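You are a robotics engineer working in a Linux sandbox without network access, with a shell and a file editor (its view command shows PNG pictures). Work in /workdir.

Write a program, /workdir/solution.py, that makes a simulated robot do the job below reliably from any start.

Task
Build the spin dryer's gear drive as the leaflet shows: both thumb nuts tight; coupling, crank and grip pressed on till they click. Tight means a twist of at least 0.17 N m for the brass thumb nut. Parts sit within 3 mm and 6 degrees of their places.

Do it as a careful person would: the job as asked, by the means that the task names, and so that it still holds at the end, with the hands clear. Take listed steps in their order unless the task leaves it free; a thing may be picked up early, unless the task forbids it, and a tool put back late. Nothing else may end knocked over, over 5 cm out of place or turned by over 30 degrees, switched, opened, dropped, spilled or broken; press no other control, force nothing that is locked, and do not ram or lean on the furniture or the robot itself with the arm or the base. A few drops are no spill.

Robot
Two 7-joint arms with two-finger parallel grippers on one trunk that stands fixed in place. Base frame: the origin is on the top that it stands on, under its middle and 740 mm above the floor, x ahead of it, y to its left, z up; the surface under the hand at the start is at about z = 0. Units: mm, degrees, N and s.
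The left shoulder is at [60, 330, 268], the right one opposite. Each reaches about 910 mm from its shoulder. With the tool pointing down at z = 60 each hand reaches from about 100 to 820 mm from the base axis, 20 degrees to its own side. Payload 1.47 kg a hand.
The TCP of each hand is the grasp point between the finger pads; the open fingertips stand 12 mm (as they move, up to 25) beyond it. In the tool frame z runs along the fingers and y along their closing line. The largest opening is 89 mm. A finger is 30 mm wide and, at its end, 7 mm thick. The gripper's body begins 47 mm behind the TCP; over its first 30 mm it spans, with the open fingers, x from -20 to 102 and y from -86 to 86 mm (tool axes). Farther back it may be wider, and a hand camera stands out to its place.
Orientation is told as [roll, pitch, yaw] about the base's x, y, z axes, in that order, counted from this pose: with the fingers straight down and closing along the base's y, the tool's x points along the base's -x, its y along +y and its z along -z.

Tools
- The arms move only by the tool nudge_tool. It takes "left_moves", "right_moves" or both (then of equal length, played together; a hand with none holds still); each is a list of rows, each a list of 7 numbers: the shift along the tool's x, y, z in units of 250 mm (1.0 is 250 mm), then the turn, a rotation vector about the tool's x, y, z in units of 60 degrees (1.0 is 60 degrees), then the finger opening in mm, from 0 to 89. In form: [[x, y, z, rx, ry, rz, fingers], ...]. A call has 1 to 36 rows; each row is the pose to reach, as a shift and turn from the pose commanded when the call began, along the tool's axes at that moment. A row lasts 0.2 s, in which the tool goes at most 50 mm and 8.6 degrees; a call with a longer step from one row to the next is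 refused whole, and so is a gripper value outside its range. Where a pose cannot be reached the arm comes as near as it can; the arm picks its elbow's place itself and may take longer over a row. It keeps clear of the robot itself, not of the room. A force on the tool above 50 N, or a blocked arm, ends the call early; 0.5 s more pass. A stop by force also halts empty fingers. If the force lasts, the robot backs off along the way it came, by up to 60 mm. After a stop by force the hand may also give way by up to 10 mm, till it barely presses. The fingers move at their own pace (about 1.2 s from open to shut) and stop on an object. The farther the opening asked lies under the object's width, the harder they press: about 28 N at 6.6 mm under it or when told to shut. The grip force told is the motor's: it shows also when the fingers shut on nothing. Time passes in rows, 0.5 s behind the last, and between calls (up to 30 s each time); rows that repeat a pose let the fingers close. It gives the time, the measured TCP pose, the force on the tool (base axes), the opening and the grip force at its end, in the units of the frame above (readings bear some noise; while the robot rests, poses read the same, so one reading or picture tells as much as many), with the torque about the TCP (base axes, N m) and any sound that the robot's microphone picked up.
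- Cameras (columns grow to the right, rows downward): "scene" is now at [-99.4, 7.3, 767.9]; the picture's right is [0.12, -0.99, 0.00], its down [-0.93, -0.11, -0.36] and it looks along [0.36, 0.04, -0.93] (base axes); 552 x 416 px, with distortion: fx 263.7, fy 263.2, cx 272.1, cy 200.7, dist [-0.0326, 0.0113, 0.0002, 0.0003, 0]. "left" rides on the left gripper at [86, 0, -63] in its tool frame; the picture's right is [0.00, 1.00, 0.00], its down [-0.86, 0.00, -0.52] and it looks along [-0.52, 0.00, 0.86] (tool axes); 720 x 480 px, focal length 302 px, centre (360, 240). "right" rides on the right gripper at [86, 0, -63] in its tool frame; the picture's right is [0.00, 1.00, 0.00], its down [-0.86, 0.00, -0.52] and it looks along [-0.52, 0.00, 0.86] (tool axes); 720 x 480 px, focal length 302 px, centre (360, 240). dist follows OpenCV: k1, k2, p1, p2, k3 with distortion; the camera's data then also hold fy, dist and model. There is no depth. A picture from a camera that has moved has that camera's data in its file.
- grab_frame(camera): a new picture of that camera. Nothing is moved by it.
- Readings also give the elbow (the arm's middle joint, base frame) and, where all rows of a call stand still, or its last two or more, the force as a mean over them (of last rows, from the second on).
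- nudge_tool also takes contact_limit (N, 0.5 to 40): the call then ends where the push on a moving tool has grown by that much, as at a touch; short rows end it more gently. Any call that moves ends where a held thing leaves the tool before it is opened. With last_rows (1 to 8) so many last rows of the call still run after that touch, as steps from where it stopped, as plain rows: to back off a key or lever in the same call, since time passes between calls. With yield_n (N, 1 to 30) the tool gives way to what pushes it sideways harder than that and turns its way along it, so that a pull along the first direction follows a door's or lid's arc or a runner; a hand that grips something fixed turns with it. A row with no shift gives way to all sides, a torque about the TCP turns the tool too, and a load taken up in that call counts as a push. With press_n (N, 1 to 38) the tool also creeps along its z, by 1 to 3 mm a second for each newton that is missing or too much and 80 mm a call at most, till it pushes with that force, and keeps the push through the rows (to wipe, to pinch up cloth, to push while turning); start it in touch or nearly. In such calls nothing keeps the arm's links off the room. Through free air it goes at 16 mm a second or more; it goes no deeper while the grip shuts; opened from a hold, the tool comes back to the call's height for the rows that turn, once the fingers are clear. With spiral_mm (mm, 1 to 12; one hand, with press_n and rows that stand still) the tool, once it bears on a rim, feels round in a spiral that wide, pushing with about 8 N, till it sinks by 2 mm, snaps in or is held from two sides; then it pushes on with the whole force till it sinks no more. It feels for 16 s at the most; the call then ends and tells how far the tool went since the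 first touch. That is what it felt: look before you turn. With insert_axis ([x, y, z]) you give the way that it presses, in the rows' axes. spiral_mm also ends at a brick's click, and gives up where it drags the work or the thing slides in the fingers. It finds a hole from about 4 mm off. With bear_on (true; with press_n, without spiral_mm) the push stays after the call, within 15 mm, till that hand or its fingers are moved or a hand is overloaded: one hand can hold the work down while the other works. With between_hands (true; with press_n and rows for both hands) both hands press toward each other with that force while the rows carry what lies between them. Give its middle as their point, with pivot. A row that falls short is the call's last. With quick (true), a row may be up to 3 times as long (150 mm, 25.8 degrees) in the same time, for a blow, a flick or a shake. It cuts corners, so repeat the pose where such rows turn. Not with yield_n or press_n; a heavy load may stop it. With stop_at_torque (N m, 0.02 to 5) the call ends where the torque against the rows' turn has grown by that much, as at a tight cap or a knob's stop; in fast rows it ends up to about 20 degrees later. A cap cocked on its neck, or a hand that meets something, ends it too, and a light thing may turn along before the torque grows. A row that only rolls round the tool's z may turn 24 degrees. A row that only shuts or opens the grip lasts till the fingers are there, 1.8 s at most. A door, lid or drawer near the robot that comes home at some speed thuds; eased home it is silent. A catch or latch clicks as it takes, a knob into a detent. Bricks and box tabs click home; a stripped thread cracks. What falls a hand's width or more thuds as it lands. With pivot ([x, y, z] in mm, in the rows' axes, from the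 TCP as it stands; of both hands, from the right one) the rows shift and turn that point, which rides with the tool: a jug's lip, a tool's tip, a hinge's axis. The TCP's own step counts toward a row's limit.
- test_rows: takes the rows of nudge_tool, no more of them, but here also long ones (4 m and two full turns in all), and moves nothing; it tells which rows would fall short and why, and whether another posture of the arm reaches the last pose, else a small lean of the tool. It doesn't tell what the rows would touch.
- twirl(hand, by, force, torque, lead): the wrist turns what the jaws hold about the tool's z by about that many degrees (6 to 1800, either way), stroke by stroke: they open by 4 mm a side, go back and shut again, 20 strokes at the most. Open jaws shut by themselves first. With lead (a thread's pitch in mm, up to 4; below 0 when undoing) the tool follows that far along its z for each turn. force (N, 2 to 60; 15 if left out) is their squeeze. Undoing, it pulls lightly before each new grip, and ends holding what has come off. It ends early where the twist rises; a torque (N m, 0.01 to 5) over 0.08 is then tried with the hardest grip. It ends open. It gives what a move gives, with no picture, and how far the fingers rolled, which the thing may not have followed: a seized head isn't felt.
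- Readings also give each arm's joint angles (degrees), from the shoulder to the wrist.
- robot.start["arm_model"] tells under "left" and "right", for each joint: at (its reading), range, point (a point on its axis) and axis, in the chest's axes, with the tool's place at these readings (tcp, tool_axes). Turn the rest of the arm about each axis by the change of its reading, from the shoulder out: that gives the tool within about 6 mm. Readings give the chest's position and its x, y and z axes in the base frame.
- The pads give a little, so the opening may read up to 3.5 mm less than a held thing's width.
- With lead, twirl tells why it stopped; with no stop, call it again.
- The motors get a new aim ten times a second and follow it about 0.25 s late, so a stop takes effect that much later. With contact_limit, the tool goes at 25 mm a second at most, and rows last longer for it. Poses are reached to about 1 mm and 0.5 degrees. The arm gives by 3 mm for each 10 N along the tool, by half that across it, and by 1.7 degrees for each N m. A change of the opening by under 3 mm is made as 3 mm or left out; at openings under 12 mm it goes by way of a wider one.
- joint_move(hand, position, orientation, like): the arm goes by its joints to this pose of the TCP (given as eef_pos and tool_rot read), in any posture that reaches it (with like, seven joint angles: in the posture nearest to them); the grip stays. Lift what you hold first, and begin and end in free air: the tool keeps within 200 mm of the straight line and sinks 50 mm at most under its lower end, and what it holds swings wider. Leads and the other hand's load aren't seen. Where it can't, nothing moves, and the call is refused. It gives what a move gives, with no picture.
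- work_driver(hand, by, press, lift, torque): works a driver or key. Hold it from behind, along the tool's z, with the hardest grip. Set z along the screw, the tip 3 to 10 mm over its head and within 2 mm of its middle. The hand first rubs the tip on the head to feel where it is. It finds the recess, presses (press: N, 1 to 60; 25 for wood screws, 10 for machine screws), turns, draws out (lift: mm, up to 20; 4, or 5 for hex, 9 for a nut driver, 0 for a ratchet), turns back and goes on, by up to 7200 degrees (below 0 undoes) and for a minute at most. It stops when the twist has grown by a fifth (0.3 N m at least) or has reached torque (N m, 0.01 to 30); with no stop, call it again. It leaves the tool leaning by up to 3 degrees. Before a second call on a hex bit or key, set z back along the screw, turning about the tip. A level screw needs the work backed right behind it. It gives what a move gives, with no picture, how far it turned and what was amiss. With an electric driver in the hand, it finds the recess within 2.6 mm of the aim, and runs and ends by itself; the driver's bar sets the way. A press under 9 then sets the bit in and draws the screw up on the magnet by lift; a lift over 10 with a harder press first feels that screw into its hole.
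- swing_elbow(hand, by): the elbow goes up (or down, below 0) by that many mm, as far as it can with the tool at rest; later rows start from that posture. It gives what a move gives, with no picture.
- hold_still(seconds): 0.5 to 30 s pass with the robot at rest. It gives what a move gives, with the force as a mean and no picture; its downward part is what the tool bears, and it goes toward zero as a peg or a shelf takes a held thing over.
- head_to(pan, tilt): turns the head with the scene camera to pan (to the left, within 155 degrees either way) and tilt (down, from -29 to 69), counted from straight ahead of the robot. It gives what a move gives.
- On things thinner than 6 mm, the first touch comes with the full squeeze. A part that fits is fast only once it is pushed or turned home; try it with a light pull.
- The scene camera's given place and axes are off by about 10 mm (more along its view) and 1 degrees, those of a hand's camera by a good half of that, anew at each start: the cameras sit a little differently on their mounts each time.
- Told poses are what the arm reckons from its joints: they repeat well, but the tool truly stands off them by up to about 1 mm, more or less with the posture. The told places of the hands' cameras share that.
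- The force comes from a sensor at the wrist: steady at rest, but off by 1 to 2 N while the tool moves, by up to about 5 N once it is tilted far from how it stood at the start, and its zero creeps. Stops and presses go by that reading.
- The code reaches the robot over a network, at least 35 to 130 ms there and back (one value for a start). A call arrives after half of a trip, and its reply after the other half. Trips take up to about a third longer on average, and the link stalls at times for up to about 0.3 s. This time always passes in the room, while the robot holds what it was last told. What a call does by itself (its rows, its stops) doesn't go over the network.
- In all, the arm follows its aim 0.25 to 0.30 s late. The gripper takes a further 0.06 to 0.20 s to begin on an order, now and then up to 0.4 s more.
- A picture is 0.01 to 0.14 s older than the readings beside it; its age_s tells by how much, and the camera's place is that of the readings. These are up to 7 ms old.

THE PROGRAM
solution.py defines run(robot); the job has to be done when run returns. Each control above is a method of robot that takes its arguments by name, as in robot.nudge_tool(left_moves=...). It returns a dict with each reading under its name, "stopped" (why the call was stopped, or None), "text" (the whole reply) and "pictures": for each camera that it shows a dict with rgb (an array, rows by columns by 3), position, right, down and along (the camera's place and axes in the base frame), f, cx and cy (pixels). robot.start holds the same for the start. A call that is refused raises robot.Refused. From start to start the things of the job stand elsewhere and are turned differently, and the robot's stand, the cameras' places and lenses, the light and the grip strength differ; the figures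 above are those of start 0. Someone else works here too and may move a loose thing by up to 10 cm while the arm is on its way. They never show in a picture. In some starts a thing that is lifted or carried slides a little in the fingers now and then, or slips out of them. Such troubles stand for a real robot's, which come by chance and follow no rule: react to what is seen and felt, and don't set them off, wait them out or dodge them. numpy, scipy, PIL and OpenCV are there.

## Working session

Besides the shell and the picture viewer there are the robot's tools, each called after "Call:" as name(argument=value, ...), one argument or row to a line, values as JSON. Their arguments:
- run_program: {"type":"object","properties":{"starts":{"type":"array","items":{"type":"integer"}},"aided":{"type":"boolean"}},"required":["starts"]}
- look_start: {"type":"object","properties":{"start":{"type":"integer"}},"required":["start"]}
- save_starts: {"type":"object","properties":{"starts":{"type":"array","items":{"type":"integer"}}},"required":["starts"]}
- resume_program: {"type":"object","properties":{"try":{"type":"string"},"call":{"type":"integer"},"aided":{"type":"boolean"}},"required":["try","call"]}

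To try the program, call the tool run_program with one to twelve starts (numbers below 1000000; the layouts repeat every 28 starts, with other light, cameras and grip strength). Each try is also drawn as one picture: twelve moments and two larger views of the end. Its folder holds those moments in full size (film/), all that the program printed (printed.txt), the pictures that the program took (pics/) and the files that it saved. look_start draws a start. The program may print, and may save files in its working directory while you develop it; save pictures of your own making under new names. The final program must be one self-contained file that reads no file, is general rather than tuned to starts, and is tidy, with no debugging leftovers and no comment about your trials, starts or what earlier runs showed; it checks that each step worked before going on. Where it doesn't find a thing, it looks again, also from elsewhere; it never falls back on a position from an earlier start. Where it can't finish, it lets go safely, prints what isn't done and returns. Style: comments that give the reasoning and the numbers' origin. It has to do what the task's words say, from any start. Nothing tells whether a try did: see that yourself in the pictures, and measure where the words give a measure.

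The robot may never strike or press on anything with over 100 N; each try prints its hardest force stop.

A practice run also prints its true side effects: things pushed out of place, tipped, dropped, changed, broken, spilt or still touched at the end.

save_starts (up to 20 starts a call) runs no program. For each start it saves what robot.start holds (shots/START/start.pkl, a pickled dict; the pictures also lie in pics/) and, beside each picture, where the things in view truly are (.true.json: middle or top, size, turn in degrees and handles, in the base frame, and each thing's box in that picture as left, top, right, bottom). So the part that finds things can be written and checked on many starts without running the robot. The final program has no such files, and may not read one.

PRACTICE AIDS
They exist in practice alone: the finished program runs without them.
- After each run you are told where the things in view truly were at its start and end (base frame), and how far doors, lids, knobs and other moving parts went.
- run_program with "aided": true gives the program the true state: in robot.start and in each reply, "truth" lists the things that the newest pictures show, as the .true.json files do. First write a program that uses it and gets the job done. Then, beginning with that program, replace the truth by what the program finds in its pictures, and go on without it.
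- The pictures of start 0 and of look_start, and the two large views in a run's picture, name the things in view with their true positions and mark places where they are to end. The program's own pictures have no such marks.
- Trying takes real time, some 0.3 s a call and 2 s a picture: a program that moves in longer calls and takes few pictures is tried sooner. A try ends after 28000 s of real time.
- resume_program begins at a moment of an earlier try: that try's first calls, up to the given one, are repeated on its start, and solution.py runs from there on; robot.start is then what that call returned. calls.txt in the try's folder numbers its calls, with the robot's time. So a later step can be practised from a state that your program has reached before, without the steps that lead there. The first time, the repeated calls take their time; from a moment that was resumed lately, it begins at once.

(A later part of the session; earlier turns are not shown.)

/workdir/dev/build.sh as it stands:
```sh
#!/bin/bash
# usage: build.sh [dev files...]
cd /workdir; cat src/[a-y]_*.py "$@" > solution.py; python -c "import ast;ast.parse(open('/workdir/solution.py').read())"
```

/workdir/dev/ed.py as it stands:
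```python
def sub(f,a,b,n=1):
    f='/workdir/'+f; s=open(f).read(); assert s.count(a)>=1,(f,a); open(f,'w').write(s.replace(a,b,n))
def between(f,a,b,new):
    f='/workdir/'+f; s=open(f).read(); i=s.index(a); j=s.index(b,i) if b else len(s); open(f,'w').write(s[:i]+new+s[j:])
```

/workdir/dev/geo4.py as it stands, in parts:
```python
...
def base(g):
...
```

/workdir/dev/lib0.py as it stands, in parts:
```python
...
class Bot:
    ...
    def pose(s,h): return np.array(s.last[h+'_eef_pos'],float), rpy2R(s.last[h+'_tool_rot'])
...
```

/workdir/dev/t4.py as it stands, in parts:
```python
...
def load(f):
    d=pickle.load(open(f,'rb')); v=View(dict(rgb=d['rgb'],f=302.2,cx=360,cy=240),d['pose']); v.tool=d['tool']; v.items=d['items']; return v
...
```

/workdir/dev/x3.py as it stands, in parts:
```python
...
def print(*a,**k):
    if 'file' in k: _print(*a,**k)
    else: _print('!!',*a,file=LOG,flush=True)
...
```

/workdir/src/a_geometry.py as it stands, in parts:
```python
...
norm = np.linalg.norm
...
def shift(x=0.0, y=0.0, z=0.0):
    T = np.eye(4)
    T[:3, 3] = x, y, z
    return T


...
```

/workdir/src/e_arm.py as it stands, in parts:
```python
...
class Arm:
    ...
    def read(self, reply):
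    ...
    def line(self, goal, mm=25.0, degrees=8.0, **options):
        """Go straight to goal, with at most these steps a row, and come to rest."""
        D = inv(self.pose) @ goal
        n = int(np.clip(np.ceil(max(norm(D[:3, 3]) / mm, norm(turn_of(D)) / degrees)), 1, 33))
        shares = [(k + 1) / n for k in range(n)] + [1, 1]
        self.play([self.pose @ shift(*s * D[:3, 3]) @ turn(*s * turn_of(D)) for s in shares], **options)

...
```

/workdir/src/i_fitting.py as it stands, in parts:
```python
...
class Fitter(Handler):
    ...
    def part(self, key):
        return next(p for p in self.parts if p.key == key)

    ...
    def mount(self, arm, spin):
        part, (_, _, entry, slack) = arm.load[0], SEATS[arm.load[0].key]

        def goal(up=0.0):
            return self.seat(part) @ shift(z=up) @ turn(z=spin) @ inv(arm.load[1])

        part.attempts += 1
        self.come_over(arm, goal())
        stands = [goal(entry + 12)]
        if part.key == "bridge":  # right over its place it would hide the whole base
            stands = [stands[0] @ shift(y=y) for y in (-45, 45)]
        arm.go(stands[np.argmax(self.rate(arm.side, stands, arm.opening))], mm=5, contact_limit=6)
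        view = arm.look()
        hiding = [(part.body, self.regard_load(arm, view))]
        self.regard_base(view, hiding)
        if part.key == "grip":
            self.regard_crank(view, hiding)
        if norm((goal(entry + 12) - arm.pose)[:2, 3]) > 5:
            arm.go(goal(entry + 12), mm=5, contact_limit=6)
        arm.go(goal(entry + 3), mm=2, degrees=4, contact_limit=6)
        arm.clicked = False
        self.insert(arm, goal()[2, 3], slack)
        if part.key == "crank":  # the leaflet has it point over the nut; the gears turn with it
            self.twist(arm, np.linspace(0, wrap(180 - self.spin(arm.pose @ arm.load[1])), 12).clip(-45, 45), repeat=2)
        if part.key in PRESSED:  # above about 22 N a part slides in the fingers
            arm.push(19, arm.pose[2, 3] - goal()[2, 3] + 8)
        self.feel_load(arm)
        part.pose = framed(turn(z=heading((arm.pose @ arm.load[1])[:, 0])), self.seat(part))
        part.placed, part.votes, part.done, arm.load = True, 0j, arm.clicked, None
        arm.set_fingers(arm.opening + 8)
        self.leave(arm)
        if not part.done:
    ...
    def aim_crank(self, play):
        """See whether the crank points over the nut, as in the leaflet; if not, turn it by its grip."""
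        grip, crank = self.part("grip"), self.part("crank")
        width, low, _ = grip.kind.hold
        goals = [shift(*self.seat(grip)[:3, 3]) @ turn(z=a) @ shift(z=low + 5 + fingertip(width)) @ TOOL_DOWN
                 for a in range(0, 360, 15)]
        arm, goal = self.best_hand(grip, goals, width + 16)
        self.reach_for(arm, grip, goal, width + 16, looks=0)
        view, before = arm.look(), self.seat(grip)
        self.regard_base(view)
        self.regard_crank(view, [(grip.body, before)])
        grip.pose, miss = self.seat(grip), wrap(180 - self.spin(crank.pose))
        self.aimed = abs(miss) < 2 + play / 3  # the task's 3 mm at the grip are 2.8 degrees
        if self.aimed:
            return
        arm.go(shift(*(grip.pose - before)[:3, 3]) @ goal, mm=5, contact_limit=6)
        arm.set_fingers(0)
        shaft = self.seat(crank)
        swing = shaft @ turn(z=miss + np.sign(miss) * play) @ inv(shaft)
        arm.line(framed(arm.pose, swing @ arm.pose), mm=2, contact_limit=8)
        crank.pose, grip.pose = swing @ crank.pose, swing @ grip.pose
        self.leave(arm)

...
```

Call:
run_program(
  starts=[256,257,258,259,260,261,262,263,264,265,266,267],
)

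```text
start 256: the program ran to its end; ended at 1046 s after 548 calls; force stops 0; side effects: none; picture: runs/061_start256/film.png
truly, at the start (base frame, mm): red pinion middle [446.0, 369.0, 28.0], turned 42.0 degrees; white double gear middle [231.0, 366.0, 16.0], turned 25.0 degrees; black spacer middle [290.0, 500.0, 7.0], turned 34.0 degrees; yellow crank gear middle [400.0, 487.0, 31.0], turned -23.0 degrees; silver bridge plate middle [463.0, -4.0, 18.0], turned -60.0 degrees; brass thumb nut middle [238.0, 120.0, 7.0], turned 34.0 degrees; brass thumb nut middle [214.0, -64.0, 7.0], turned 106.0 degrees; green coupling middle [389.0, 166.0, 8.0], turned 68.0 degrees; grey crank middle [206.0, 218.0, 11.0], turned 7.0 degrees; black crank grip middle [87.0, -112.0, 11.0], turned -95.0 degrees; gear drive leaflet middle [640.0, 313.0, 133.0], turned -87.0 degrees; bridge rest middle [464.0, -6.0, 7.0], turned -60.0 degrees; yellow spares bin middle [425.0, 812.0, 35.0], turned -93.0 degrees
truly, at the end (base frame, mm): red pinion middle [317.0, 220.0, 40.0], turned -145.0 degrees; white double gear middle [321.0, 253.0, 28.0], turned -124.0 degrees; yellow crank gear middle [324.0, 290.0, 54.0], turned 85.0 degrees; silver bridge plate middle [322.0, 259.0, 48.0], turned -96.0 degrees; brass thumb nut middle [330.0, 347.0, 58.0], turned -93.0 degrees; brass thumb nut middle [313.0, 172.0, 58.0], turned 115.0 degrees; green coupling middle [318.0, 220.0, 68.0], turned -176.0 degrees; grey crank middle [327.0, 321.0, 93.0], turned -95.0 degrees; black crank grip middle [330.0, 353.0, 104.0], turned -3.0 degrees; gear drive leaflet middle [640.0, 313.0, 133.0], turned -87.0 degrees; yellow spares bin middle [547.0, -315.0, 35.0], turned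 -95.0 degrees; bridge rest middle [465.0, -6.0, 7.0], turned -60.0 degrees
the brass thumb nut is not where it was
the black crank grip lies otherwise than it seemed
The gear drive is built.

start 257: the program ran to its end; ended at 1064 s after 560 calls; force stops 0; side effects: none; picture: runs/061_start257/film.png
truly, at the start (base frame, mm): red pinion middle [438.0, -415.0, 28.0], turned -49.0 degrees; white double gear middle [300.0, -89.0, 16.0], turned -114.0 degrees; black spacer middle [146.0, -248.0, 7.0], turned 68.0 degrees; yellow crank gear middle [150.0, -18.0, 31.0], turned 109.0 degrees; silver bridge plate middle [354.0, -552.0, 18.0], turned -95.0 degrees; brass thumb nut middle [440.0, -124.0, 7.0], turned -138.0 degrees; brass thumb nut middle [259.0, -549.0, 7.0], turned 97.0 degrees; green coupling middle [257.0, -440.0, 8.0], turned 117.0 degrees; grey crank middle [277.0, -191.0, 11.0], turned 1.0 degrees; black crank grip middle [389.0, -366.0, 11.0], turned 173.0 degrees; yellow spares bin middle [588.0, 251.0, 35.0], turned -92.0 degrees; yellow spares bin middle [368.0, 259.0, 35.0], turned -87.0 degrees
truly, at the end (base frame, mm): white double gear middle [321.0, -307.0, 28.0], turned 44.0 degrees; yellow crank gear middle [321.0, -270.0, 54.0], turned -85.0 degrees; silver bridge plate middle [321.0, -300.0, 48.0], turned -89.0 degrees; brass thumb nut middle [321.0, -213.0, 58.0], turned -107.0 degrees; brass thumb nut middle [321.0, -389.0, 58.0], turned 50.0 degrees; green coupling middle [321.0, -340.0, 68.0], turned -125.0 degrees; grey crank middle [321.0, -238.0, 92.0], turned -91.0 degrees; black crank grip middle [321.0, -206.0, 103.0], turned -164.0 degrees; yellow spares bin middle [588.0, 251.0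, 35.0], turned -92.0 degrees; gear drive leaflet middle [617.0, -417.0, 133.0], turned -96.0 degrees; yellow spares bin middle [368.0, 259.0, 35.0], turned -87.0 degrees; bridge rest middle [353.0, -554.0, 7.0], turned -95.0 degrees
the left arm finds no free way
The gear drive is built.

start 258: the program ran to its end; ended at 983 s after 508 calls; force stops 0; side effects: none; picture: runs/061_start258/film.png
truly, at the start (base frame, mm): red pinion middle [395.0, -112.0, 28.0], turned 104.0 degrees; white double gear middle [28.0, -88.0, 16.0], turned 80.0 degrees; black spacer middle [77.0, 112.0, 7.0], turned 45.0 degrees; yellow crank gear middle [274.0, 232.0, 31.0], turned 157.0 degrees; silver bridge plate middle [352.0, -272.0, 18.0], turned -98.0 degrees; brass thumb nut middle [236.0, -315.0, 7.0], turned 0.0 degrees; brass thumb nut middle [489.0, -273.0, 7.0], turned 137.0 degrees; green coupling middle [206.0, -76.0, 8.0], turned -167.0 degrees; grey crank middle [386.0, -3.0, 11.0], turned -166.0 degrees; black crank grip middle [142.0, -230.0, 11.0], turned -10.0 degrees; gear drive leaflet middle [561.0, 28.0, 133.0], turned -71.0 degrees; bridge rest middle [352.0, -274.0, 7.0], turned -98.0 degrees
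truly, at the end (base frame, mm): white double gear middle [293.0, -67.0, 28.0], turned -116.0 degrees; yellow crank gear middle [285.0, -31.0, 54.0], turned -13.0 degrees; silver bridge plate middle [292.0, -60.0, 48.0], turned -76.0 degrees; brass thumb nut middle [312.0, -146.0, 58.0], turned -15.0 degrees; brass thumb nut middle [271.0, 25.0, 59.0], turned -98.0 degrees; green coupling middle [301.0, -99.0, 67.0], turned 169.0 degrees; grey crank middle [276.0, 0.0, 92.0], turned -75.0 degrees; black crank grip middle [268.0, 31.0, 103.0], turned -135.0 degrees; gear drive leaflet middle [561.0, 28.0, 133.0], turned -71.0 degrees; bridge rest middle [352.0, -274.0, 7.0], turned -98.0 degrees; yellow spares bin middle [426.0, 537.0, 35.0], turned -79.0 degrees; yellow spares bin middle [210.0, 496.0, 35.0], turned -74.0 degrees
the brass thumb nut is not where it was
The gear drive is built.

start 259: the program ran to its end; ended at 1108 s after 579 calls; force stops 0; side effects: none; picture: runs/061_start259/film.png
truly, at the start (base frame, mm): red pinion middle [453.0, -376.0, 28.0], turned 99.0 degrees; white double gear middle [187.0, -297.0, 16.0], turned 117.0 degrees; black spacer middle [256.0, -160.0, 7.0], turned 86.0 degrees; yellow crank gear middle [332.0, -124.0, 31.0], turned 112.0 degrees; silver bridge plate middle [352.0, -523.0, 18.0], turned -81.0 degrees; brass thumb nut middle [440.0, -297.0, 7.0], turned 103.0 degrees; brass thumb nut middle [227.0, -487.0, 7.0], turned -173.0 degrees; green coupling middle [387.0, -653.0, 8.0], turned -91.0 degrees; grey crank middle [217.0, -414.0, 11.0], turned 173.0 degrees; black crank grip middle [128.0, -476.0, 11.0], turned 50.0 degrees
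truly, at the end (base frame, mm): white double gear middle [314.0, -309.0, 28.0], turned -134.0 degrees; black spacer middle [311.0, -273.0, 17.0], turned -59.0 degrees; yellow crank gear middle [311.0, -271.0, 54.0], turned -91.0 degrees; silver bridge plate middle [313.0, -302.0, 48.0], turned -86.0 degrees; brass thumb nut middle [320.0, -390.0, 58.0], turned 151.0 degrees; brass thumb nut middle [307.0, -214.0, 58.0], turned 129.0 degrees; green coupling middle [316.0, -342.0, 67.0], turned 34.0 degrees; grey crank middle [310.0, -240.0, 92.0], turned -87.0 degrees; black crank grip middle [308.0, -207.0, 103.0], turned -51.0 degrees; gear drive leaflet middle [605.0, -403.0, 133.0], turned -90.0 degrees; bridge rest middle [352.0, -525.0, 7.0], turned -81.0 degrees
the right arm did not get there: stopped (right hand): the held thing left the tool; the commanded pose is now the measured one
the brass thumb nut slipped out of the fingers
the grey crank slipped out of the fingers
the black crank grip lies otherwise than it seemed
the right arm finds no free way
The gear drive is built.

start 260: the program ran to its end; ended at 1094 s after 555 calls; force stops 0; side effects: none; picture: runs/061_start260/film.png
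truly, at the start (base frame, mm): red pinion middle [315.0, -53.0, 28.0], turned 169.0 degrees; white double gear middle [163.0, -172.0, 16.0], turned -6.0 degrees; black spacer middle [259.0, -133.0, 7.0], turned -90.0 degrees; yellow crank gear middle [209.0, -9.0, 31.0], turned 87.0 degrees; silver bridge plate middle [425.0, -512.0, 18.0], turned -79.0 degrees; brass thumb nut middle [438.0, -217.0, 7.0], turned 67.0 degrees; brass thumb nut middle [219.0, -275.0, 7.0], turned -42.0 degrees; green coupling middle [504.0, -490.0, 8.0], turned -13.0 degrees; black crank grip middle [259.0, -337.0, 11.0], turned 123.0 degrees; bridge rest middle [425.0, -514.0, 7.0], turned -79.0 degrees; gear drive leaflet middle [645.0, -299.0, 133.0], turned -84.0 degrees; yellow spares bin middle [501.0, -819.0, 35.0], turned -84.0 degrees
truly, at the end (base frame, mm): white double gear middle [333.0, -278.0, 28.0], turned 52.0 degrees; yellow crank gear middle [326.0, -241.0, 54.0], turned -142.0 degrees; silver bridge plate middle [332.0, -271.0, 48.0], turned -79.0 degrees; brass thumb nut middle [315.0, -185.0, 58.0], turned -86.0 degrees; brass thumb nut middle [349.0, -358.0, 58.0], turned -103.0 degrees; green coupling middle [340.0, -311.0, 67.0], turned -86.0 degrees; grey crank middle [321.0, -209.0, 92.0], turned -82.0 degrees; black crank grip middle [317.0, -177.0, 103.0], turned -49.0 degrees; yellow spares bin middle [490.0, 321.0, 35.0], turned -81.0 degrees; gear drive leaflet middle [645.0, -299.0, 133.0], turned -84.0 degrees; yellow spares bin middle [273.0, 288.0, 35.0], turned -76.0 degrees; bridge rest middle [426.0, -514.0, 7.0], turned -79.0 degrees
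The gear drive is built.

start 261: the program ran to its end; ended at 1080 s after 591 calls; force stops 0; side effects: none; picture: runs/061_start261/film.png
truly, at the start (base frame, mm): red pinion middle [262.0, -372.0, 28.0], turned -16.0 degrees; white double gear middle [154.0, -92.0, 16.0], turned -147.0 degrees; black spacer middle [399.0, -270.0, 7.0], turned 6.0 degrees; yellow crank gear middle [321.0, -51.0, 31.0], turned -40.0 degrees; silver bridge plate middle [345.0, -508.0, 18.0], turned -83.0 degrees; brass thumb nut middle [218.0, -322.0, 7.0], turned 52.0 degrees; brass thumb nut middle [251.0, -552.0, 7.0], turned 134.0 degrees; green coupling middle [370.0, -656.0, 8.0], turned 66.0 degrees; grey crank middle [188.0, -406.0, 11.0], turned -138.0 degrees; black crank grip middle [398.0, -346.0, 11.0], turned 108.0 degrees; gear drive leaflet middle [599.0, -296.0, 133.0], turned -74.0 degrees; yellow spares bin middle [516.0, 303.0, 35.0], turned -86.0 degrees; yellow spares bin middle [296.0, 291.0, 35.0], turned -81.0 degrees
truly, at the end (base frame, mm): red pinion middle [307.0, -311.0, 40.0], turned 63.0 degrees; white double gear middle [304.0, -278.0, 28.0], turned -84.0 degrees; black spacer middle [300.0, -242.0, 17.0], turned 44.0 degrees; yellow crank gear middle [300.0, -240.0, 54.0], turned 154.0 degrees; silver bridge plate middle [303.0, -271.0, 48.0], turned -85.0 degrees; brass thumb nut middle [294.0, -184.0, 58.0], turned -172.0 degrees; brass thumb nut middle [312.0, -359.0, 58.0], turned 8.0 degrees; green coupling middle [307.0, -311.0, 67.0], turned 146.0 degrees; grey crank middle [298.0, -209.0, 92.0], turned -86.0 degrees; black crank grip middle [295.0, -176.0, 103.0], turned -88.0 degrees; gear drive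 leaflet middle [599.0, -296.0, 133.0], turned -74.0 degrees; bridge rest middle [345.0, -511.0, 7.0], turned -83.0 degrees
the grey crank is not where it was
the right arm finds no free way
the black crank grip lies otherwise than it seemed
The gear drive is built.

start 262: the program ran to its end; ended at 1126 s after 590 calls; force stops 0; side effects: none; picture: runs/061_start262/film.png
truly, at the start (base frame, mm): red pinion middle [210.0, 269.0, 28.0], turned -87.0 degrees; white double gear middle [345.0, 128.0, 16.0], turned -82.0 degrees; black spacer middle [218.0, -164.0, 7.0], turned -145.0 degrees; yellow crank gear middle [202.0, 201.0, 31.0], turned 18.0 degrees; silver bridge plate middle [252.0, -290.0, 18.0], turned -96.0 degrees; brass thumb nut middle [391.0, -108.0, 7.0], turned 70.0 degrees; brass thumb nut middle [138.0, 116.0, 7.0], turned 87.0 degrees; green coupling middle [164.0, -370.0, 8.0], turned 168.0 degrees; grey crank middle [59.0, -114.0, 11.0], turned -26.0 degrees; black crank grip middle [152.0, 60.0, 11.0], turned -115.0 degrees; gear drive leaflet middle [545.0, -105.0, 133.0], turned -104.0 degrees; bridge rest middle [252.0, -292.0, 7.0], turned -96.0 degrees; yellow spares bin middle [431.0, -597.0, 35.0], turned -97.0 degrees; yellow spares bin middle [210.0, -586.0, 35.0], turned -103.0 degrees
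truly, at the end (base frame, mm): red pinion middle [224.0, -53.0, 40.0], turned 88.0 degrees; white double gear middle [229.0, -20.0, 28.0], turned 145.0 degrees; yellow crank gear middle [235.0, 17.0, 54.0], turned -157.0 degrees; silver bridge plate middle [230.0, -13.0, 48.0], turned -98.0 degrees; brass thumb nut middle [242.0, 74.0, 59.0], turned -101.0 degrees; brass thumb nut middle [218.0, -100.0, 58.0], turned -99.0 degrees; green coupling middle [224.0, -53.0, 68.0], turned 169.0 degrees; grey crank middle [239.0, 49.0, 92.0], turned -97.0 degrees; black crank grip middle [243.0, 81.0, 103.0], turned 114.0 degrees; gear drive leaflet middle [545.0, -105.0, 133.0], turned -104.0 degrees; bridge rest middle [252.0, -292.0, 7.0], turned -96.0 degrees
the right arm did not get there: stopped (right hand): the held thing left the tool; the commanded pose is now the measured one
the yellow crank gear slipped out of the fingers
the brass thumb nut slipped out of the fingers
The gear drive is built.

start 263: the program ran to its end; ended at 970 s after 518 calls; force stops 0; side effects: none; picture: runs/061_start263/film.png
truly, at the start (base frame, mm): red pinion middle [382.0, -377.0, 28.0], turned -57.0 degrees; white double gear middle [175.0, -173.0, 16.0], turned -175.0 degrees; black spacer middle [273.0, -127.0, 7.0], turned -138.0 degrees; yellow crank gear middle [334.0, -28.0, 31.0], turned 134.0 degrees; silver bridge plate middle [316.0, -519.0, 18.0], turned -87.0 degrees; brass thumb nut middle [384.0, -218.0, 7.0], turned -153.0 degrees; brass thumb nut middle [190.0, -393.0, 7.0], turned 21.0 degrees; green coupling middle [205.0, -546.0, 8.0], turned 32.0 degrees; grey crank middle [30.0, -546.0, 11.0], turned 47.0 degrees;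 black crank grip middle [417.0, -299.0, 11.0], turned -118.0 degrees; gear drive leaflet middle [590.0, -194.0, 133.0], turned -95.0 degrees; yellow spares bin middle [517.0, 300.0, 35.0], turned -87.0 degrees
truly, at the end (base frame, mm): red pinion middle [297.0, -310.0, 40.0], turned -143.0 degrees; white double gear middle [294.0, -277.0, 28.0], turned 62.0 degrees; yellow crank gear middle [291.0, -240.0, 54.0], turned 97.0 degrees; silver bridge plate middle [294.0, -271.0, 48.0], turned -85.0 degrees; brass thumb nut middle [300.0, -358.0, 58.0], turned -72.0 degrees; brass thumb nut middle [286.0, -182.0, 58.0], turned -56.0 degrees; green coupling middle [296.0, -310.0, 68.0], turned -124.0 degrees; grey crank middle [288.0, -210.0, 93.0], turned -84.0 degrees; black crank grip middle [284.0, -178.0, 105.0], turned 24.0 degrees; gear drive leaflet middle [590.0, -194.0, 133.0], turned -95.0 degrees; bridge rest middle [316.0, -522.0, 7.0], turned -87.0 degrees; yellow spares bin middle [517.0, 300.0, 35.0], turned -87.0 degrees
the black spacer is not where it was
the brass thumb nut slipped out of the fingers
the right arm did not get there: stopped (right hand): the held thing left the tool; the commanded pose is now the measured one
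the black crank grip slipped out of the fingers
The gear drive is built.

start 264: the program ran to its end; ended at 1119 s after 600 calls; force stops 0; side effects: none; picture: runs/061_start264/film.png
truly, at the start (base frame, mm): red pinion middle [225.0, -163.0, 28.0], turned -145.0 degrees; white double gear middle [337.0, -106.0, 16.0], turned 156.0 degrees; black spacer middle [408.0, -216.0, 7.0], turned -13.0 degrees; yellow crank gear middle [212.0, -26.0, 31.0], turned -113.0 degrees; silver bridge plate middle [356.0, -493.0, 18.0], turned -88.0 degrees; brass thumb nut middle [421.0, -267.0, 7.0], turned 1.0 degrees; green coupling middle [388.0, -351.0, 8.0], turned 143.0 degrees; grey crank middle [206.0, -544.0, 11.0], turned -48.0 degrees; black crank grip middle [152.0, -190.0, 11.0], turned 122.0 degrees; gear drive leaflet middle [585.0, -284.0, 133.0], turned -99.0 degrees; bridge rest middle [356.0, -496.0, 7.0], turned -88.0 degrees; yellow spares bin middle [431.0, 277.0, 35.0], turned -95.0 degrees
truly, at the end (base frame, mm): red pinion middle [294.0, -309.0, 40.0], turned -104.0 degrees; white double gear middle [299.0, -276.0, 28.0], turned 116.0 degrees; yellow crank gear middle [305.0, -239.0, 54.0], turned 21.0 degrees; silver bridge plate middle [301.0, -269.0, 48.0], turned -98.0 degrees; brass thumb nut middle [288.0, -357.0, 58.0], turned -161.0 degrees; brass thumb nut middle [313.0, -183.0, 58.0], turned 99.0 degrees; green coupling middle [294.0, -309.0, 68.0], turned -96.0 degrees; grey crank middle [310.0, -207.0, 92.0], turned -99.0 degrees; black crank grip middle [315.0, -175.0, 103.0], turned 145.0 degrees; bridge rest middle [356.0, -496.0, 7.0], turned -88.0 degrees; gear drive leaflet middle [585.0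, -284.0, 133.0], turned -99.0 degrees
the black crank grip lies otherwise than it seemed
The gear drive is built.

start 265: the program ran to its end; ended at 1465 s after 787 calls; force stops 0; side effects: none; picture: runs/061_start265/film.png
truly, at the start (base frame, mm): red pinion middle [250.0, -37.0, 28.0], turned -111.0 degrees; white double gear middle [161.0, -28.0, 16.0], turned 156.0 degrees; black spacer middle [202.0, -117.0, 7.0], turned -12.0 degrees; yellow crank gear middle [187.0, -208.0, 31.0], turned -95.0 degrees; silver bridge plate middle [339.0, -507.0, 18.0], turned -112.0 degrees; brass thumb nut middle [32.0, -461.0, 7.0], turned 59.0 degrees; brass thumb nut middle [212.0, -461.0, 7.0], turned -89.0 degrees; green coupling middle [207.0, -298.0, 8.0], turned -171.0 degrees; grey crank middle [472.0, -517.0, 11.0], turned -177.0 degrees; black crank grip middle [142.0, -394.0, 11.0], turned -167.0 degrees; gear drive leaflet middle [586.0, -150.0, 133.0], turned -83.0 degrees; yellow spares bin middle [356.0, -797.0, 35.0], turned -96.0 degrees
truly, at the end (base frame, mm): red pinion middle [301.0, -267.0, 40.0], turned 132.0 degrees; white double gear middle [302.0, -233.0, 28.0], turned 105.0 degrees; yellow crank gear middle [302.0, -196.0, 54.0], turned 33.0 degrees; silver bridge plate middle [302.0, -226.0, 49.0], turned -90.0 degrees; brass thumb nut middle [301.0, -315.0, 58.0], turned -144.0 degrees; brass thumb nut middle [303.0, -139.0, 58.0], turned 151.0 degrees; green coupling middle [301.0, -267.0, 67.0], turned 122.0 degrees; grey crank middle [303.0, -164.0, 92.0], turned -91.0 degrees; black crank grip middle [304.0, -132.0, 103.0], turned -42.0 degrees; gear drive leaflet middle [586.0, -150.0, 133.0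], turned -83.0 degrees; yellow spares bin middle [577.0, 320.0, 35.0], turned -93.0 degrees; bridge rest middle [339.0, -509.0, 7.0], turned -113.0 degrees; yellow spares bin middle [357.0, 333.0, 35.0], turned -88.0 degrees
the brass thumb nut slipped out of the fingers
the right arm did not get there: stopped (right hand): the held thing left the tool; the commanded pose is now the measured one
the brass thumb nut slipped out of the fingers
the fingers missed the brass thumb nut
the brass thumb nut lies otherwise than it seemed
the brass thumb nut lies otherwise than it seemed
the grey crank is not where it was
the grey crank slipped out of the fingers
the black crank grip slipped out of the fingers
The gear drive is built.

start 266: the program ran to its end; ended at 1156 s after 607 calls; force stops 0; side effects: none; picture: runs/061_start266/film.png
truly, at the start (base frame, mm): red pinion middle [367.0, -220.0, 28.0], turned -158.0 degrees; white double gear middle [232.0, -25.0, 16.0], turned 18.0 degrees; black spacer middle [332.0, -389.0, 7.0], turned 160.0 degrees; yellow crank gear middle [367.0, -65.0, 31.0], turned -78.0 degrees; silver bridge plate middle [397.0, -538.0, 18.0], turned -100.0 degrees; brass thumb nut middle [155.0, -505.0, 7.0], turned 53.0 degrees; brass thumb nut middle [419.0, -275.0, 7.0], turned 7.0 degrees; green coupling middle [173.0, -254.0, 8.0], turned -79.0 degrees; grey crank middle [243.0, -496.0, 11.0], turned 31.0 degrees; black crank grip middle [184.0, -598.0, 11.0], turned -99.0 degrees; gear drive leaflet middle [589.0, -147.0, 133.0], turned -89.0 degrees; yellow spares bin middle [345.0, -829.0, 35.0], turned -95.0 degrees
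truly, at the end (base frame, mm): red pinion middle [282.0, -300.0, 40.0], turned 168.0 degrees; white double gear middle [282.0, -266.0, 28.0], turned 37.0 degrees; yellow crank gear middle [281.0, -229.0, 54.0], turned -90.0 degrees; silver bridge plate middle [281.0, -260.0, 48.0], turned -90.0 degrees; brass thumb nut middle [281.0, -172.0, 58.0], turned 126.0 degrees; brass thumb nut middle [282.0, -348.0, 58.0], turned 150.0 degrees; green coupling middle [281.0, -300.0, 67.0], turned 138.0 degrees; grey crank middle [281.0, -198.0, 93.0], turned -90.0 degrees; black crank grip middle [281.0, -166.0, 104.0], turned -97.0 degrees; gear drive leaflet middle [589.0, -147.0, 133.0], turned -89.0 degrees; bridge rest middle [397.0, -541.0, 7.0], turned -100.0 degrees
The gear drive is built.

start 267: the program ran to its end; ended at 1185 s after 621 calls; force stops 0; side effects: none; picture: runs/061_start267/film.png
truly, at the start (base frame, mm): red pinion middle [60.0, -65.0, 28.0], turned 105.0 degrees; white double gear middle [155.0, -41.0, 16.0], turned -80.0 degrees; black spacer middle [185.0, 128.0, 7.0], turned 46.0 degrees; yellow crank gear middle [237.0, 48.0, 31.0], turned -58.0 degrees; silver bridge plate middle [308.0, -445.0, 18.0], turned -94.0 degrees; brass thumb nut middle [333.0, -267.0, 7.0], turned 125.0 degrees; brass thumb nut middle [222.0, -345.0, 7.0], turned -7.0 degrees; green coupling middle [151.0, -133.0, 8.0], turned 123.0 degrees; grey crank middle [37.0, -147.0, 11.0], turned -117.0 degrees; black crank grip middle [335.0, -165.0, 11.0], turned -149.0 degrees; bridge rest middle [308.0, -448.0, 7.0], turned -94.0 degrees; gear drive leaflet middle [513.0, -247.0, 133.0], turned -99.0 degrees; yellow spares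 bin middle [259.0, -736.0, 35.0], turned -99.0 degrees; yellow spares bin middle [480.0, -733.0, 35.0], turned -93.0 degrees
truly, at the end (base frame, mm): red pinion middle [239.0, -202.0, 40.0], turned -149.0 degrees; white double gear middle [242.0, -170.0, 28.0], turned 151.0 degrees; black spacer middle [245.0, -133.0, 17.0], turned -175.0 degrees; yellow crank gear middle [245.0, -132.0, 54.0], turned 23.0 degrees; silver bridge plate middle [242.0, -163.0, 48.0], turned -94.0 degrees; brass thumb nut middle [249.0, -75.0, 58.0], turned -80.0 degrees; brass thumb nut middle [236.0, -251.0, 58.0], turned 53.0 degrees; green coupling middle [239.0, -202.0, 67.0], turned -4.0 degrees; grey crank middle [248.0, -101.0, 92.0], turned -96.0 degrees; black crank grip middle [252.0, -69.0, 103.0], turned 0.0 degrees; yellow spares bin middle [553.0, 365.0, 35.0], turned -96.0 degrees; yellow spares bin middle [335.0, 392.0, 35.0], turned -91.0 degrees; gear drive leaflet middle [513.0, -247.0, 133.0], turned -99.0 degrees; bridge rest middle [306.0, -447.0, 7.0], turned -91.0 degrees
the black crank grip slipped out of the fingers
the right arm did not get there: stopped (right hand): the held thing left the tool; the commanded pose is now the measured one
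the black crank grip slipped out of the fingers
the black crank grip lies otherwise than it seemed
the right arm did not get there: stopped (right hand): the held thing left the tool; the commanded pose is now the measured one
the black crank grip slipped out of the fingers
The gear drive is built.
```

```bash
cd /workdir; cat > /tmp/m1.py <<'E'
import numpy as np
# nut A, nut B, bridge yaw, crank xyz yaw, grip xyz
D={256:((313,172),(330,347),-96,(327,321,93,-95),(330,353,104)),
257:((321,-389),(321,-213),-89,(321,-238,92,-91),(321,-206,103)),
258:((312,-146),(271,25),-76,(276,0,92,-75),(268,31,103)),
259:((320,-390),(307,-214),-86,(310,-240,92,-87),(308,-207,103)),
260:((349,-358),(315,-185),-79,(321,-209,92,-82),(317,-177,103)),
261:((312,-359),(294,-184),-85,(298,-209,92,-86),(295,-176,103)),
262:((218,-100),(242,74),-98,(239,49,92,-97),(243,81,103)),
263:((300,-358),(286,-182),-85,(288,-210,93,-84),(284,-178,105)),
264:((288,-357),(313,-183),-98,(310,-207,92,-99),(315,-175,103)),
265:((301,-315),(303,-139),-90,(303,-164,92,-91),(304,-132,103)),
266:((282,-348),(281,-172),-90,(281,-198,93,-90),(281,-166,104)),
267:((236,-251),(249,-75),-94,(248,-101,92,-96),(252,-69,103))}
for k,(a,b,y,c,g) in D.items():
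    a,b=np.array(a),np.array(b); m=(a+b)/2; u=(b-a)/np.linalg.norm(b-a); v=np.array([-u[1],u[0]])
    f=lambda p:'%6.1f %5.1f %d'%((p[:2]-m)@u,(p[:2]-m)@v,p[2])
    print(k,'crank',f(np.array(c)),'dyaw',c[3]-y,' grip',f(np.array(g)),' grip-crank %.1f'%np.linalg.norm(np.array(g[:2])-c[:2]))
E
python3 /tmp/m1.py; ls start0/pics; python3 -c "
import json
j=json.load(open('/workdir/shots/250/pics/000_scene.true.json')); print(type(j), j.keys() if isinstance(j,dict) else ''); print({k:v for k,v in j.items() if k!='things'} if isinstance(j,dict) else set(k for t in j for k in t))"
```

```text
256 crank   61.7   0.5 93 dyaw 1  grip   93.9   0.6 104  grip-crank 32.1
257 crank   63.0   0.0 92 dyaw -2  grip   95.0   0.0 103  grip-crank 32.0
258 crank   62.4   1.0 92 dyaw 1  grip   94.5   1.5 103  grip-crank 32.0
259 crank   62.1  -1.1 92 dyaw -1  grip   95.1  -1.5 103  grip-crank 33.1
260 crank   63.4  -1.3 92 dyaw -3  grip   95.6  -3.5 103  grip-crank 32.2
261 crank   62.7  -1.4 92 dyaw -1  grip   95.8  -1.8 103  grip-crank 33.1
262 crank   62.6  -0.4 92 dyaw 1  grip   94.9  -0.0 103  grip-crank 32.2
263 crank   60.2   0.2 93 dyaw 1  grip   92.4   1.7 105  grip-crank 32.2
264 crank   63.7  -0.4 92 dyaw -1  grip   96.1  -0.8 103  grip-crank 32.4
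265 crank   63.0  -0.3 92 dyaw -1  grip   95.0  -0.9 103  grip-crank 32.0
266 crank   62.0   0.1 93 dyaw 0  grip   94.0  -0.0 104  grip-crank 32.0
267 crank   62.2  -0.9 92 dyaw -2  grip   94.4  -2.5 103  grip-crank 32.2
000_left.json
000_left.png
000_right.json
000_right.png
000_scene.json
000_scene.png
<class 'dict'> dict_keys(['time_s', 'things'])
{'time_s': 0.0}
```

View /workdir/runs/061_start260/film.png

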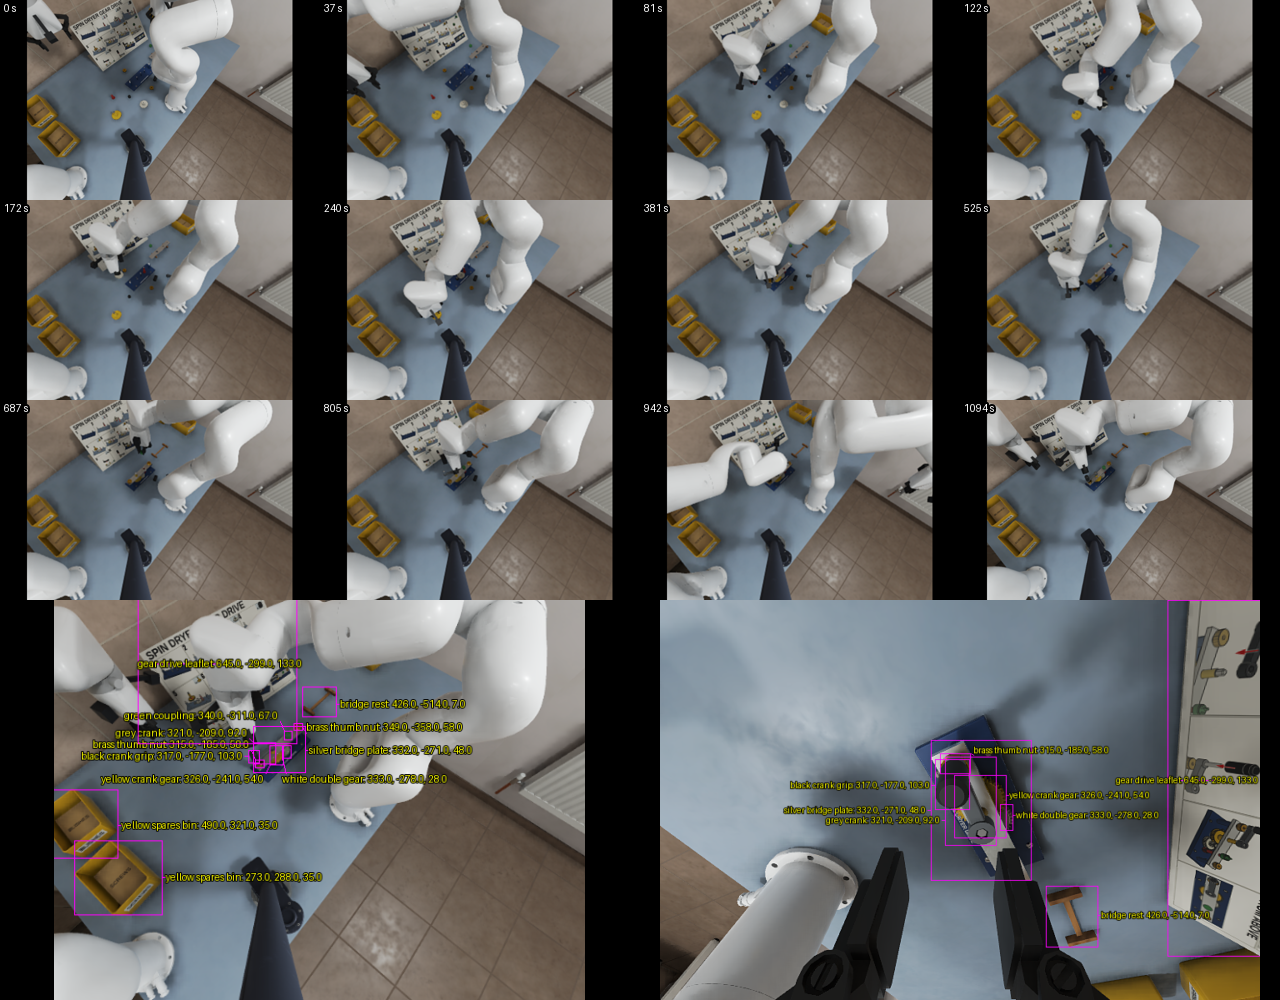

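View /workdir/start0/pics/000_scene.png

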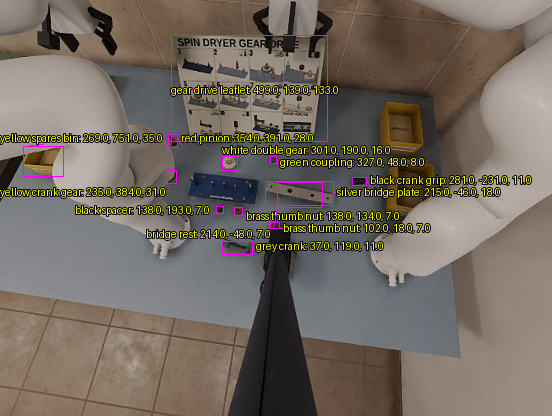

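```bash
cd /workdir; cat > /tmp/m2.py <<'E'
import pickle,glob,numpy as np
def tape(f):
    with open(f,'rb') as h:
        while True:
            try: yield pickle.load(h)
            except Exception: return
n=0
for f in sorted(glob.glob('/workdir/runs/*/tape.pkl'))[::-1]:
    last={}; nuts=[]
    for name,r in tape(f):
        if isinstance(r,dict) and r.get('truth'):
            for t in r['truth']: last[t['name']]=t
            k=[t for t in r['truth'] if 'nut' in t['name']]
            if len(k)==2: nuts=k
    g=last.get('black crank grip')
    if not g or not 100<g['centre'][2]<112 or not nuts or min(t['centre'][2] for t in nuts)<55: continue
    a,b=sorted((np.array(t['centre'][:2]) for t in nuts),key=lambda p:-np.linalg.norm(p-g['centre'][:2])); m=(a+b)/2; u=(b-a)/np.linalg.norm(b-a); v=np.array([-u[1],u[0]])
    if not n: print({k:t['size'] for k,t in last.items()})
    print(f.split('/')[-2],' | '.join('%s %.1f %.1f z%d t%d'%(k.split()[0],(np.array(t['centre'][:2])-m)@u,(np.array(t['centre'][:2])-m)@v,t['centre'][2],t['tilt']) for k in ('silver bridge plate','black spacer','yellow crank gear','grey crank','black crank grip') for t in [last[k]]))
    n+=1
    if n>14: break
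E
timeout 550 python3 /tmp/m2.py
```

```text
{'white double gear': [51.0, 51.0, 32.0], 'yellow crank gear': [57.0, 57.0, 62.0], 'silver bridge plate': [206.0, 32.0, 7.0], 'brass thumb nut': [25.0, 24.0, 13.0], 'yellow spares bin': [110.0, 160.0, 70.0], 'gear drive leaflet': [420.0, 193.0, 265.0], 'green coupling': [22.0, 22.0, 16.0], 'grey crank': [82.0, 25.0, 38.0], 'black crank grip': [22.0, 22.0, 38.0], 'bridge rest': [135.0, 50.0, 14.0], 'red pinion': [21.0, 21.0, 56.0], 'black spacer': [18.0, 18.0, 13.0]}
060_start250 silver -1.0 0.1 z48 t0 | black 30.3 0.2 z17 t0 | yellow 30.3 0.2 z54 t1 | grey 60.4 -0.6 z93 t1 | black 92.7 -0.6 z104 t1
053_start36 silver 0.5 -0.1 z48 t0 | black 30.1 0.2 z17 t0 | yellow 31.1 0.0 z54 t3 | grey 62.9 0.9 z92 t3 | black 95.6 1.6 z103 t3
053_start34 silver 0.4 -0.6 z48 t0 | black 29.2 -0.3 z17 t0 | yellow 31.2 -0.8 z54 t2 | grey 63.2 -0.2 z92 t2 | black 95.0 -0.7 z103 t2
053_start33 silver 1.0 0.0 z48 t0 | black 30.0 0.0 z17 t0 | yellow 31.0 0.0 z54 t2 | grey 63.0 0.0 z92 t2 | black 95.0 0.0 z103 t2
053_start30 silver 0.6 -0.9 z48 t0 | black 29.8 -0.3 z17 t0 | yellow 30.8 -0.2 z54 t2 | grey 62.1 -1.3 z92 t2 | black 94.4 -1.2 z103 t2
053_start29 silver -0.0 -0.5 z48 t0 | black 30.0 -0.0 z17 t0 | yellow 31.0 -0.1 z54 t2 | grey 62.1 1.3 z93 t2 | black 94.2 1.7 z104 t2
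053_start221 silver -0.5 0.5 z48 t0 | black 29.5 0.4 z17 t0 | yellow 30.5 0.4 z54 t0 | grey 60.7 -0.7 z93 t0 | black 92.8 -1.7 z105 t0
052_start221 silver -0.5 -0.5 z48 t0 | black 29.5 0.4 z17 t0 | yellow 30.5 0.4 z54 t1 | grey 60.6 0.3 z93 t1 | black 92.7 -0.7 z105 t1
048_start49 silver -0.5 0.0 z48 t0 | black 29.6 0.3 z17 t0 | yellow 30.6 0.3 z54 t2 | grey 61.6 -0.5 z93 t2 | black 93.6 -0.3 z104 t2
047_start153 silver 1.0 0.0 z48 t0 | black 30.0 0.3 z17 t0 | yellow 31.0 0.4 z54 t2 | grey 63.0 -0.3 z92 t3 | black 95.0 0.1 z103 t3
047_start150 silver -1.0 -0.1 z48 t0 | black 30.3 0.1 z17 t0 | yellow 30.3 0.1 z54 t0 | grey 60.5 0.3 z93 t0 | black 91.9 -0.4 z105 t0
047_start149 silver 0.5 -0.1 z48 t0 | black 30.6 -0.1 z17 t0 | yellow 31.6 -0.2 z54 t2 | grey 62.8 -0.4 z92 t3 | black 95.9 -0.8 z103 t3
047_start148 silver -0.5 0.1 z48 t0 | black 30.1 0.2 z17 t1 | yellow 30.1 0.2 z54 t1 | grey 60.5 -0.7 z93 t1 | black 93.1 -1.0 z105 t1
045_start141 silver -0.0 -0.5 z48 t0 | black 30.0 -0.0 z17 t1 | yellow 31.0 -0.1 z54 t2 | grey 63.0 -0.7 z92 t2 | black 95.1 -1.4 z103 t2
044_start193 silver 0.5 0.5 z48 t0 | black 29.5 0.4 z17 t1 | yellow 30.5 0.4 z54 t2 | grey 61.7 -0.6 z92 t2 | black 94.8 -1.6 z103 t2
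```

```bash
cd /workdir; cat > /tmp/e2.py <<'E'
exec(open('dev/ed.py').read())
sub('src/i_fitting.py','''        if part.key == "crank":  # the leaflet has it point over the nut; the gears turn with it
''','''        if part.key == "bridge":
            # The crank's weight will tip its shaft as far as the bridge lets it. The bridge's millimetre
            # of play on the studs makes over three at the grip, so it is taken up the other way.
            arm.line(shift(*2 * self.base.pose[:3, 0]) @ arm.pose, mm=0.5, contact_limit=8)
        if part.key == "crank":  # the leaflet has it point over the nut; the gears turn with it
''')
sub('src/i_fitting.py','''abs(miss) < 2 + play / 3  #''','''abs(miss) < 1 + 0.8 * play  #''')
E
python3 /tmp/e2.py; dev/build.sh dev/x_common.py dev/x3.py
```

```text
(no output)
```

Call:
run_program(
  starts=[38,39,40,41],
  aided=true,
)

```text
start 38: the program ran to its end; ended at 1598 s after 809 calls; force stops 0; side effects: none; picture: runs/062_start38/film.png
truly, at the start (base frame, mm): red pinion middle [210.0, 269.0, 28.0], turned -87.0 degrees; white double gear middle [345.0, 128.0, 16.0], turned -82.0 degrees; black spacer middle [218.0, -164.0, 7.0], turned -145.0 degrees; yellow crank gear middle [202.0, 201.0, 31.0], turned 18.0 degrees; silver bridge plate middle [252.0, -290.0, 18.0], turned -96.0 degrees; brass thumb nut middle [391.0, -108.0, 7.0], turned 70.0 degrees; brass thumb nut middle [138.0, 116.0, 7.0], turned 87.0 degrees; green coupling middle [164.0, -370.0, 8.0], turned 168.0 degrees; grey crank middle [59.0, -114.0, 11.0], turned -26.0 degrees; black crank grip middle [152.0, 60.0, 11.0], turned -115.0 degrees; gear drive leaflet middle [545.0, -105.0, 133.0], turned -104.0 degrees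; bridge rest middle [252.0, -292.0, 7.0], turned -96.0 degrees; yellow spares bin middle [431.0, -597.0, 35.0], turned -97.0 degrees
truly, at the end (base frame, mm): red pinion middle [224.0, -53.0, 40.0], turned 6.0 degrees; white double gear middle [229.0, -20.0, 28.0], turned 119.0 degrees; yellow crank gear middle [234.0, 17.0, 54.0], turned 22.0 degrees; silver bridge plate middle [230.0, -14.0, 48.0], turned -98.0 degrees; brass thumb nut middle [242.0, 74.0, 58.0], turned -78.0 degrees; brass thumb nut middle [218.0, -100.0, 58.0], turned -22.0 degrees; green coupling middle [224.0, -53.0, 68.0], turned 141.0 degrees; grey crank middle [238.0, 47.0, 93.0], turned -98.0 degrees; black crank grip middle [243.0, 78.0, 105.0], turned -110.0 degrees; gear drive leaflet middle [546.0, -106.0, 133.0], turned -104.0 degrees; bridge rest middle [253.0, -294.0, 7.0], turned -101.0 degrees
done: 10 troubles 8 cpu 210

start 39: the program ran to its end; ended at 1036 s after 532 calls; force stops 0; side effects: none; picture: runs/062_start39/film.png
truly, at the start (base frame, mm): red pinion middle [382.0, -377.0, 28.0], turned -57.0 degrees; white double gear middle [175.0, -173.0, 16.0], turned -175.0 degrees; black spacer middle [273.0, -127.0, 7.0], turned -138.0 degrees; yellow crank gear middle [334.0, -28.0, 31.0], turned 134.0 degrees; silver bridge plate middle [316.0, -519.0, 18.0], turned -87.0 degrees; brass thumb nut middle [384.0, -218.0, 7.0], turned -153.0 degrees; brass thumb nut middle [190.0, -393.0, 7.0], turned 21.0 degrees; green coupling middle [205.0, -546.0, 8.0], turned 32.0 degrees; grey crank middle [30.0, -546.0, 11.0], turned 47.0 degrees; black crank grip middle [417.0, -299.0, 11.0], turned -118.0 degrees; gear drive leaflet middle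 [590.0, -194.0, 133.0], turned -95.0 degrees; yellow spares bin middle [517.0, 300.0, 35.0], turned -87.0 degrees; yellow spares bin middle [297.0, 292.0, 35.0], turned -82.0 degrees; bridge rest middle [316.0, -522.0, 7.0], turned -87.0 degrees
truly, at the end (base frame, mm): red pinion middle [297.0, -310.0, 40.0], turned -126.0 degrees; white double gear middle [293.0, -276.0, 28.0], turned 90.0 degrees; black spacer middle [291.0, -240.0, 17.0], turned -106.0 degrees; yellow crank gear middle [291.0, -239.0, 54.0], turned -24.0 degrees; silver bridge plate middle [293.0, -270.0, 48.0], turned -85.0 degrees; brass thumb nut middle [286.0, -182.0, 58.0], turned 115.0 degrees; brass thumb nut middle [300.0, -358.0, 58.0], turned 164.0 degrees; green coupling middle [297.0, -310.0, 68.0], turned -127.0 degrees; grey crank middle [287.0, -208.0, 92.0], turned -84.0 degrees; black crank grip middle [284.0, -175.0, 103.0], turned -10.0 degrees; gear drive leaflet middle [590.0, -194.0, 133.0], turned -95.0 degrees; bridge rest middle [316.0, -521.0, 7.0], turned -87.0 degrees
done: 10 troubles 1 cpu 92

start 40: the program ran to its end; ended at 1234 s after 615 calls; force stops 0; side effects: none; picture: runs/062_start40/film.png
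truly, at the start (base frame, mm): red pinion middle [225.0, -163.0, 28.0], turned -145.0 degrees; white double gear middle [337.0, -106.0, 16.0], turned 156.0 degrees; black spacer middle [408.0, -216.0, 7.0], turned -13.0 degrees; yellow crank gear middle [212.0, -26.0, 31.0], turned -113.0 degrees; silver bridge plate middle [356.0, -493.0, 18.0], turned -88.0 degrees; brass thumb nut middle [184.0, -342.0, 7.0], turned -140.0 degrees; brass thumb nut middle [421.0, -267.0, 7.0], turned 1.0 degrees; green coupling middle [388.0, -351.0, 8.0], turned 143.0 degrees; grey crank middle [206.0, -544.0, 11.0], turned -48.0 degrees; black crank grip middle [152.0, -190.0, 11.0], turned 122.0 degrees; bridge rest middle [356.0, -496.0, 7.0], turned -88.0 degrees; gear drive leaflet middle [585.0, -284.0, 133.0], turned -99.0 degrees; yellow spares bin middle [431.0, 277.0, 35.0], turned -95.0 degrees; yellow spares bin middle [647.0, 236.0, 35.0], turned -100.0 degrees
truly, at the end (base frame, mm): red pinion middle [294.0, -309.0, 40.0], turned 86.0 degrees; white double gear middle [299.0, -276.0, 28.0], turned 158.0 degrees; black spacer middle [305.0, -240.0, 17.0], turned -51.0 degrees; yellow crank gear middle [305.0, -240.0, 54.0], turned 78.0 degrees; silver bridge plate middle [300.0, -270.0, 48.0], turned -98.0 degrees; brass thumb nut middle [288.0, -357.0, 58.0], turned -47.0 degrees; brass thumb nut middle [313.0, -183.0, 58.0], turned -22.0 degrees; green coupling middle [294.0, -309.0, 68.0], turned 40.0 degrees; grey crank middle [310.0, -210.0, 93.0], turned -100.0 degrees; black crank grip middle [315.0, -179.0, 105.0], turned 15.0 degrees; gear drive leaflet middle [585.0, -284.0, 133.0], turned -99.0 degrees; bridge rest middle [357.0, -496.0, 7.0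], turned -87.0 degrees; yellow spares bin middle [647.0, 236.0, 35.0], turned -100.0 degrees; yellow spares bin middle [431.0, 277.0, 35.0], turned -95.0 degrees
done: 10 troubles 6 cpu 138

start 41: the program ran to its end; ended at 1165 s after 618 calls; force stops 0; side effects: none; picture: runs/062_start41/film.png
truly, at the start (base frame, mm): red pinion middle [250.0, -37.0, 28.0], turned -111.0 degrees; white double gear middle [161.0, -28.0, 16.0], turned 156.0 degrees; black spacer middle [202.0, -117.0, 7.0], turned -12.0 degrees; yellow crank gear middle [187.0, -208.0, 31.0], turned -95.0 degrees; silver bridge plate middle [339.0, -507.0, 18.0], turned -112.0 degrees; brass thumb nut middle [32.0, -461.0, 7.0], turned 59.0 degrees; brass thumb nut middle [212.0, -461.0, 7.0], turned -89.0 degrees; green coupling middle [207.0, -298.0, 8.0], turned -171.0 degrees; grey crank middle [472.0, -517.0, 11.0], turned -177.0 degrees; black crank grip middle [142.0, -394.0, 11.0], turned -167.0 degrees; gear drive leaflet middle [586.0, -150.0, 133.0], turned -83.0 degrees; yellow spares bin middle [356.0, -797.0, 35.0], turned -96.0 degrees; yellow spares bin middle [577.0, 320.0, 35.0], turned -93.0 degrees
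truly, at the end (base frame, mm): red pinion middle [301.0, -267.0, 40.0], turned 56.0 degrees; white double gear middle [302.0, -233.0, 28.0], turned -103.0 degrees; yellow crank gear middle [302.0, -197.0, 54.0], turned -94.0 degrees; silver bridge plate middle [301.0, -228.0, 48.0], turned -91.0 degrees; brass thumb nut middle [301.0, -315.0, 58.0], turned 120.0 degrees; brass thumb nut middle [303.0, -139.0, 58.0], turned -39.0 degrees; green coupling middle [301.0, -267.0, 67.0], turned 136.0 degrees; grey crank middle [303.0, -167.0, 93.0], turned -92.0 degrees; black crank grip middle [304.0, -135.0, 105.0], turned -102.0 degrees; gear drive leaflet middle [586.0, -150.0, 133.0], turned -83.0 degrees; yellow spares bin middle [577.0, 320.0, 35.0], turned -93.0 degrees; yellow spares bin middle [357.0, 333.0, 35.0], turned -88.0 degrees; bridge rest middle [338.0, -509.0, 7.0], turned -112.0 degrees
done: 10 troubles 0 cpu 104
```

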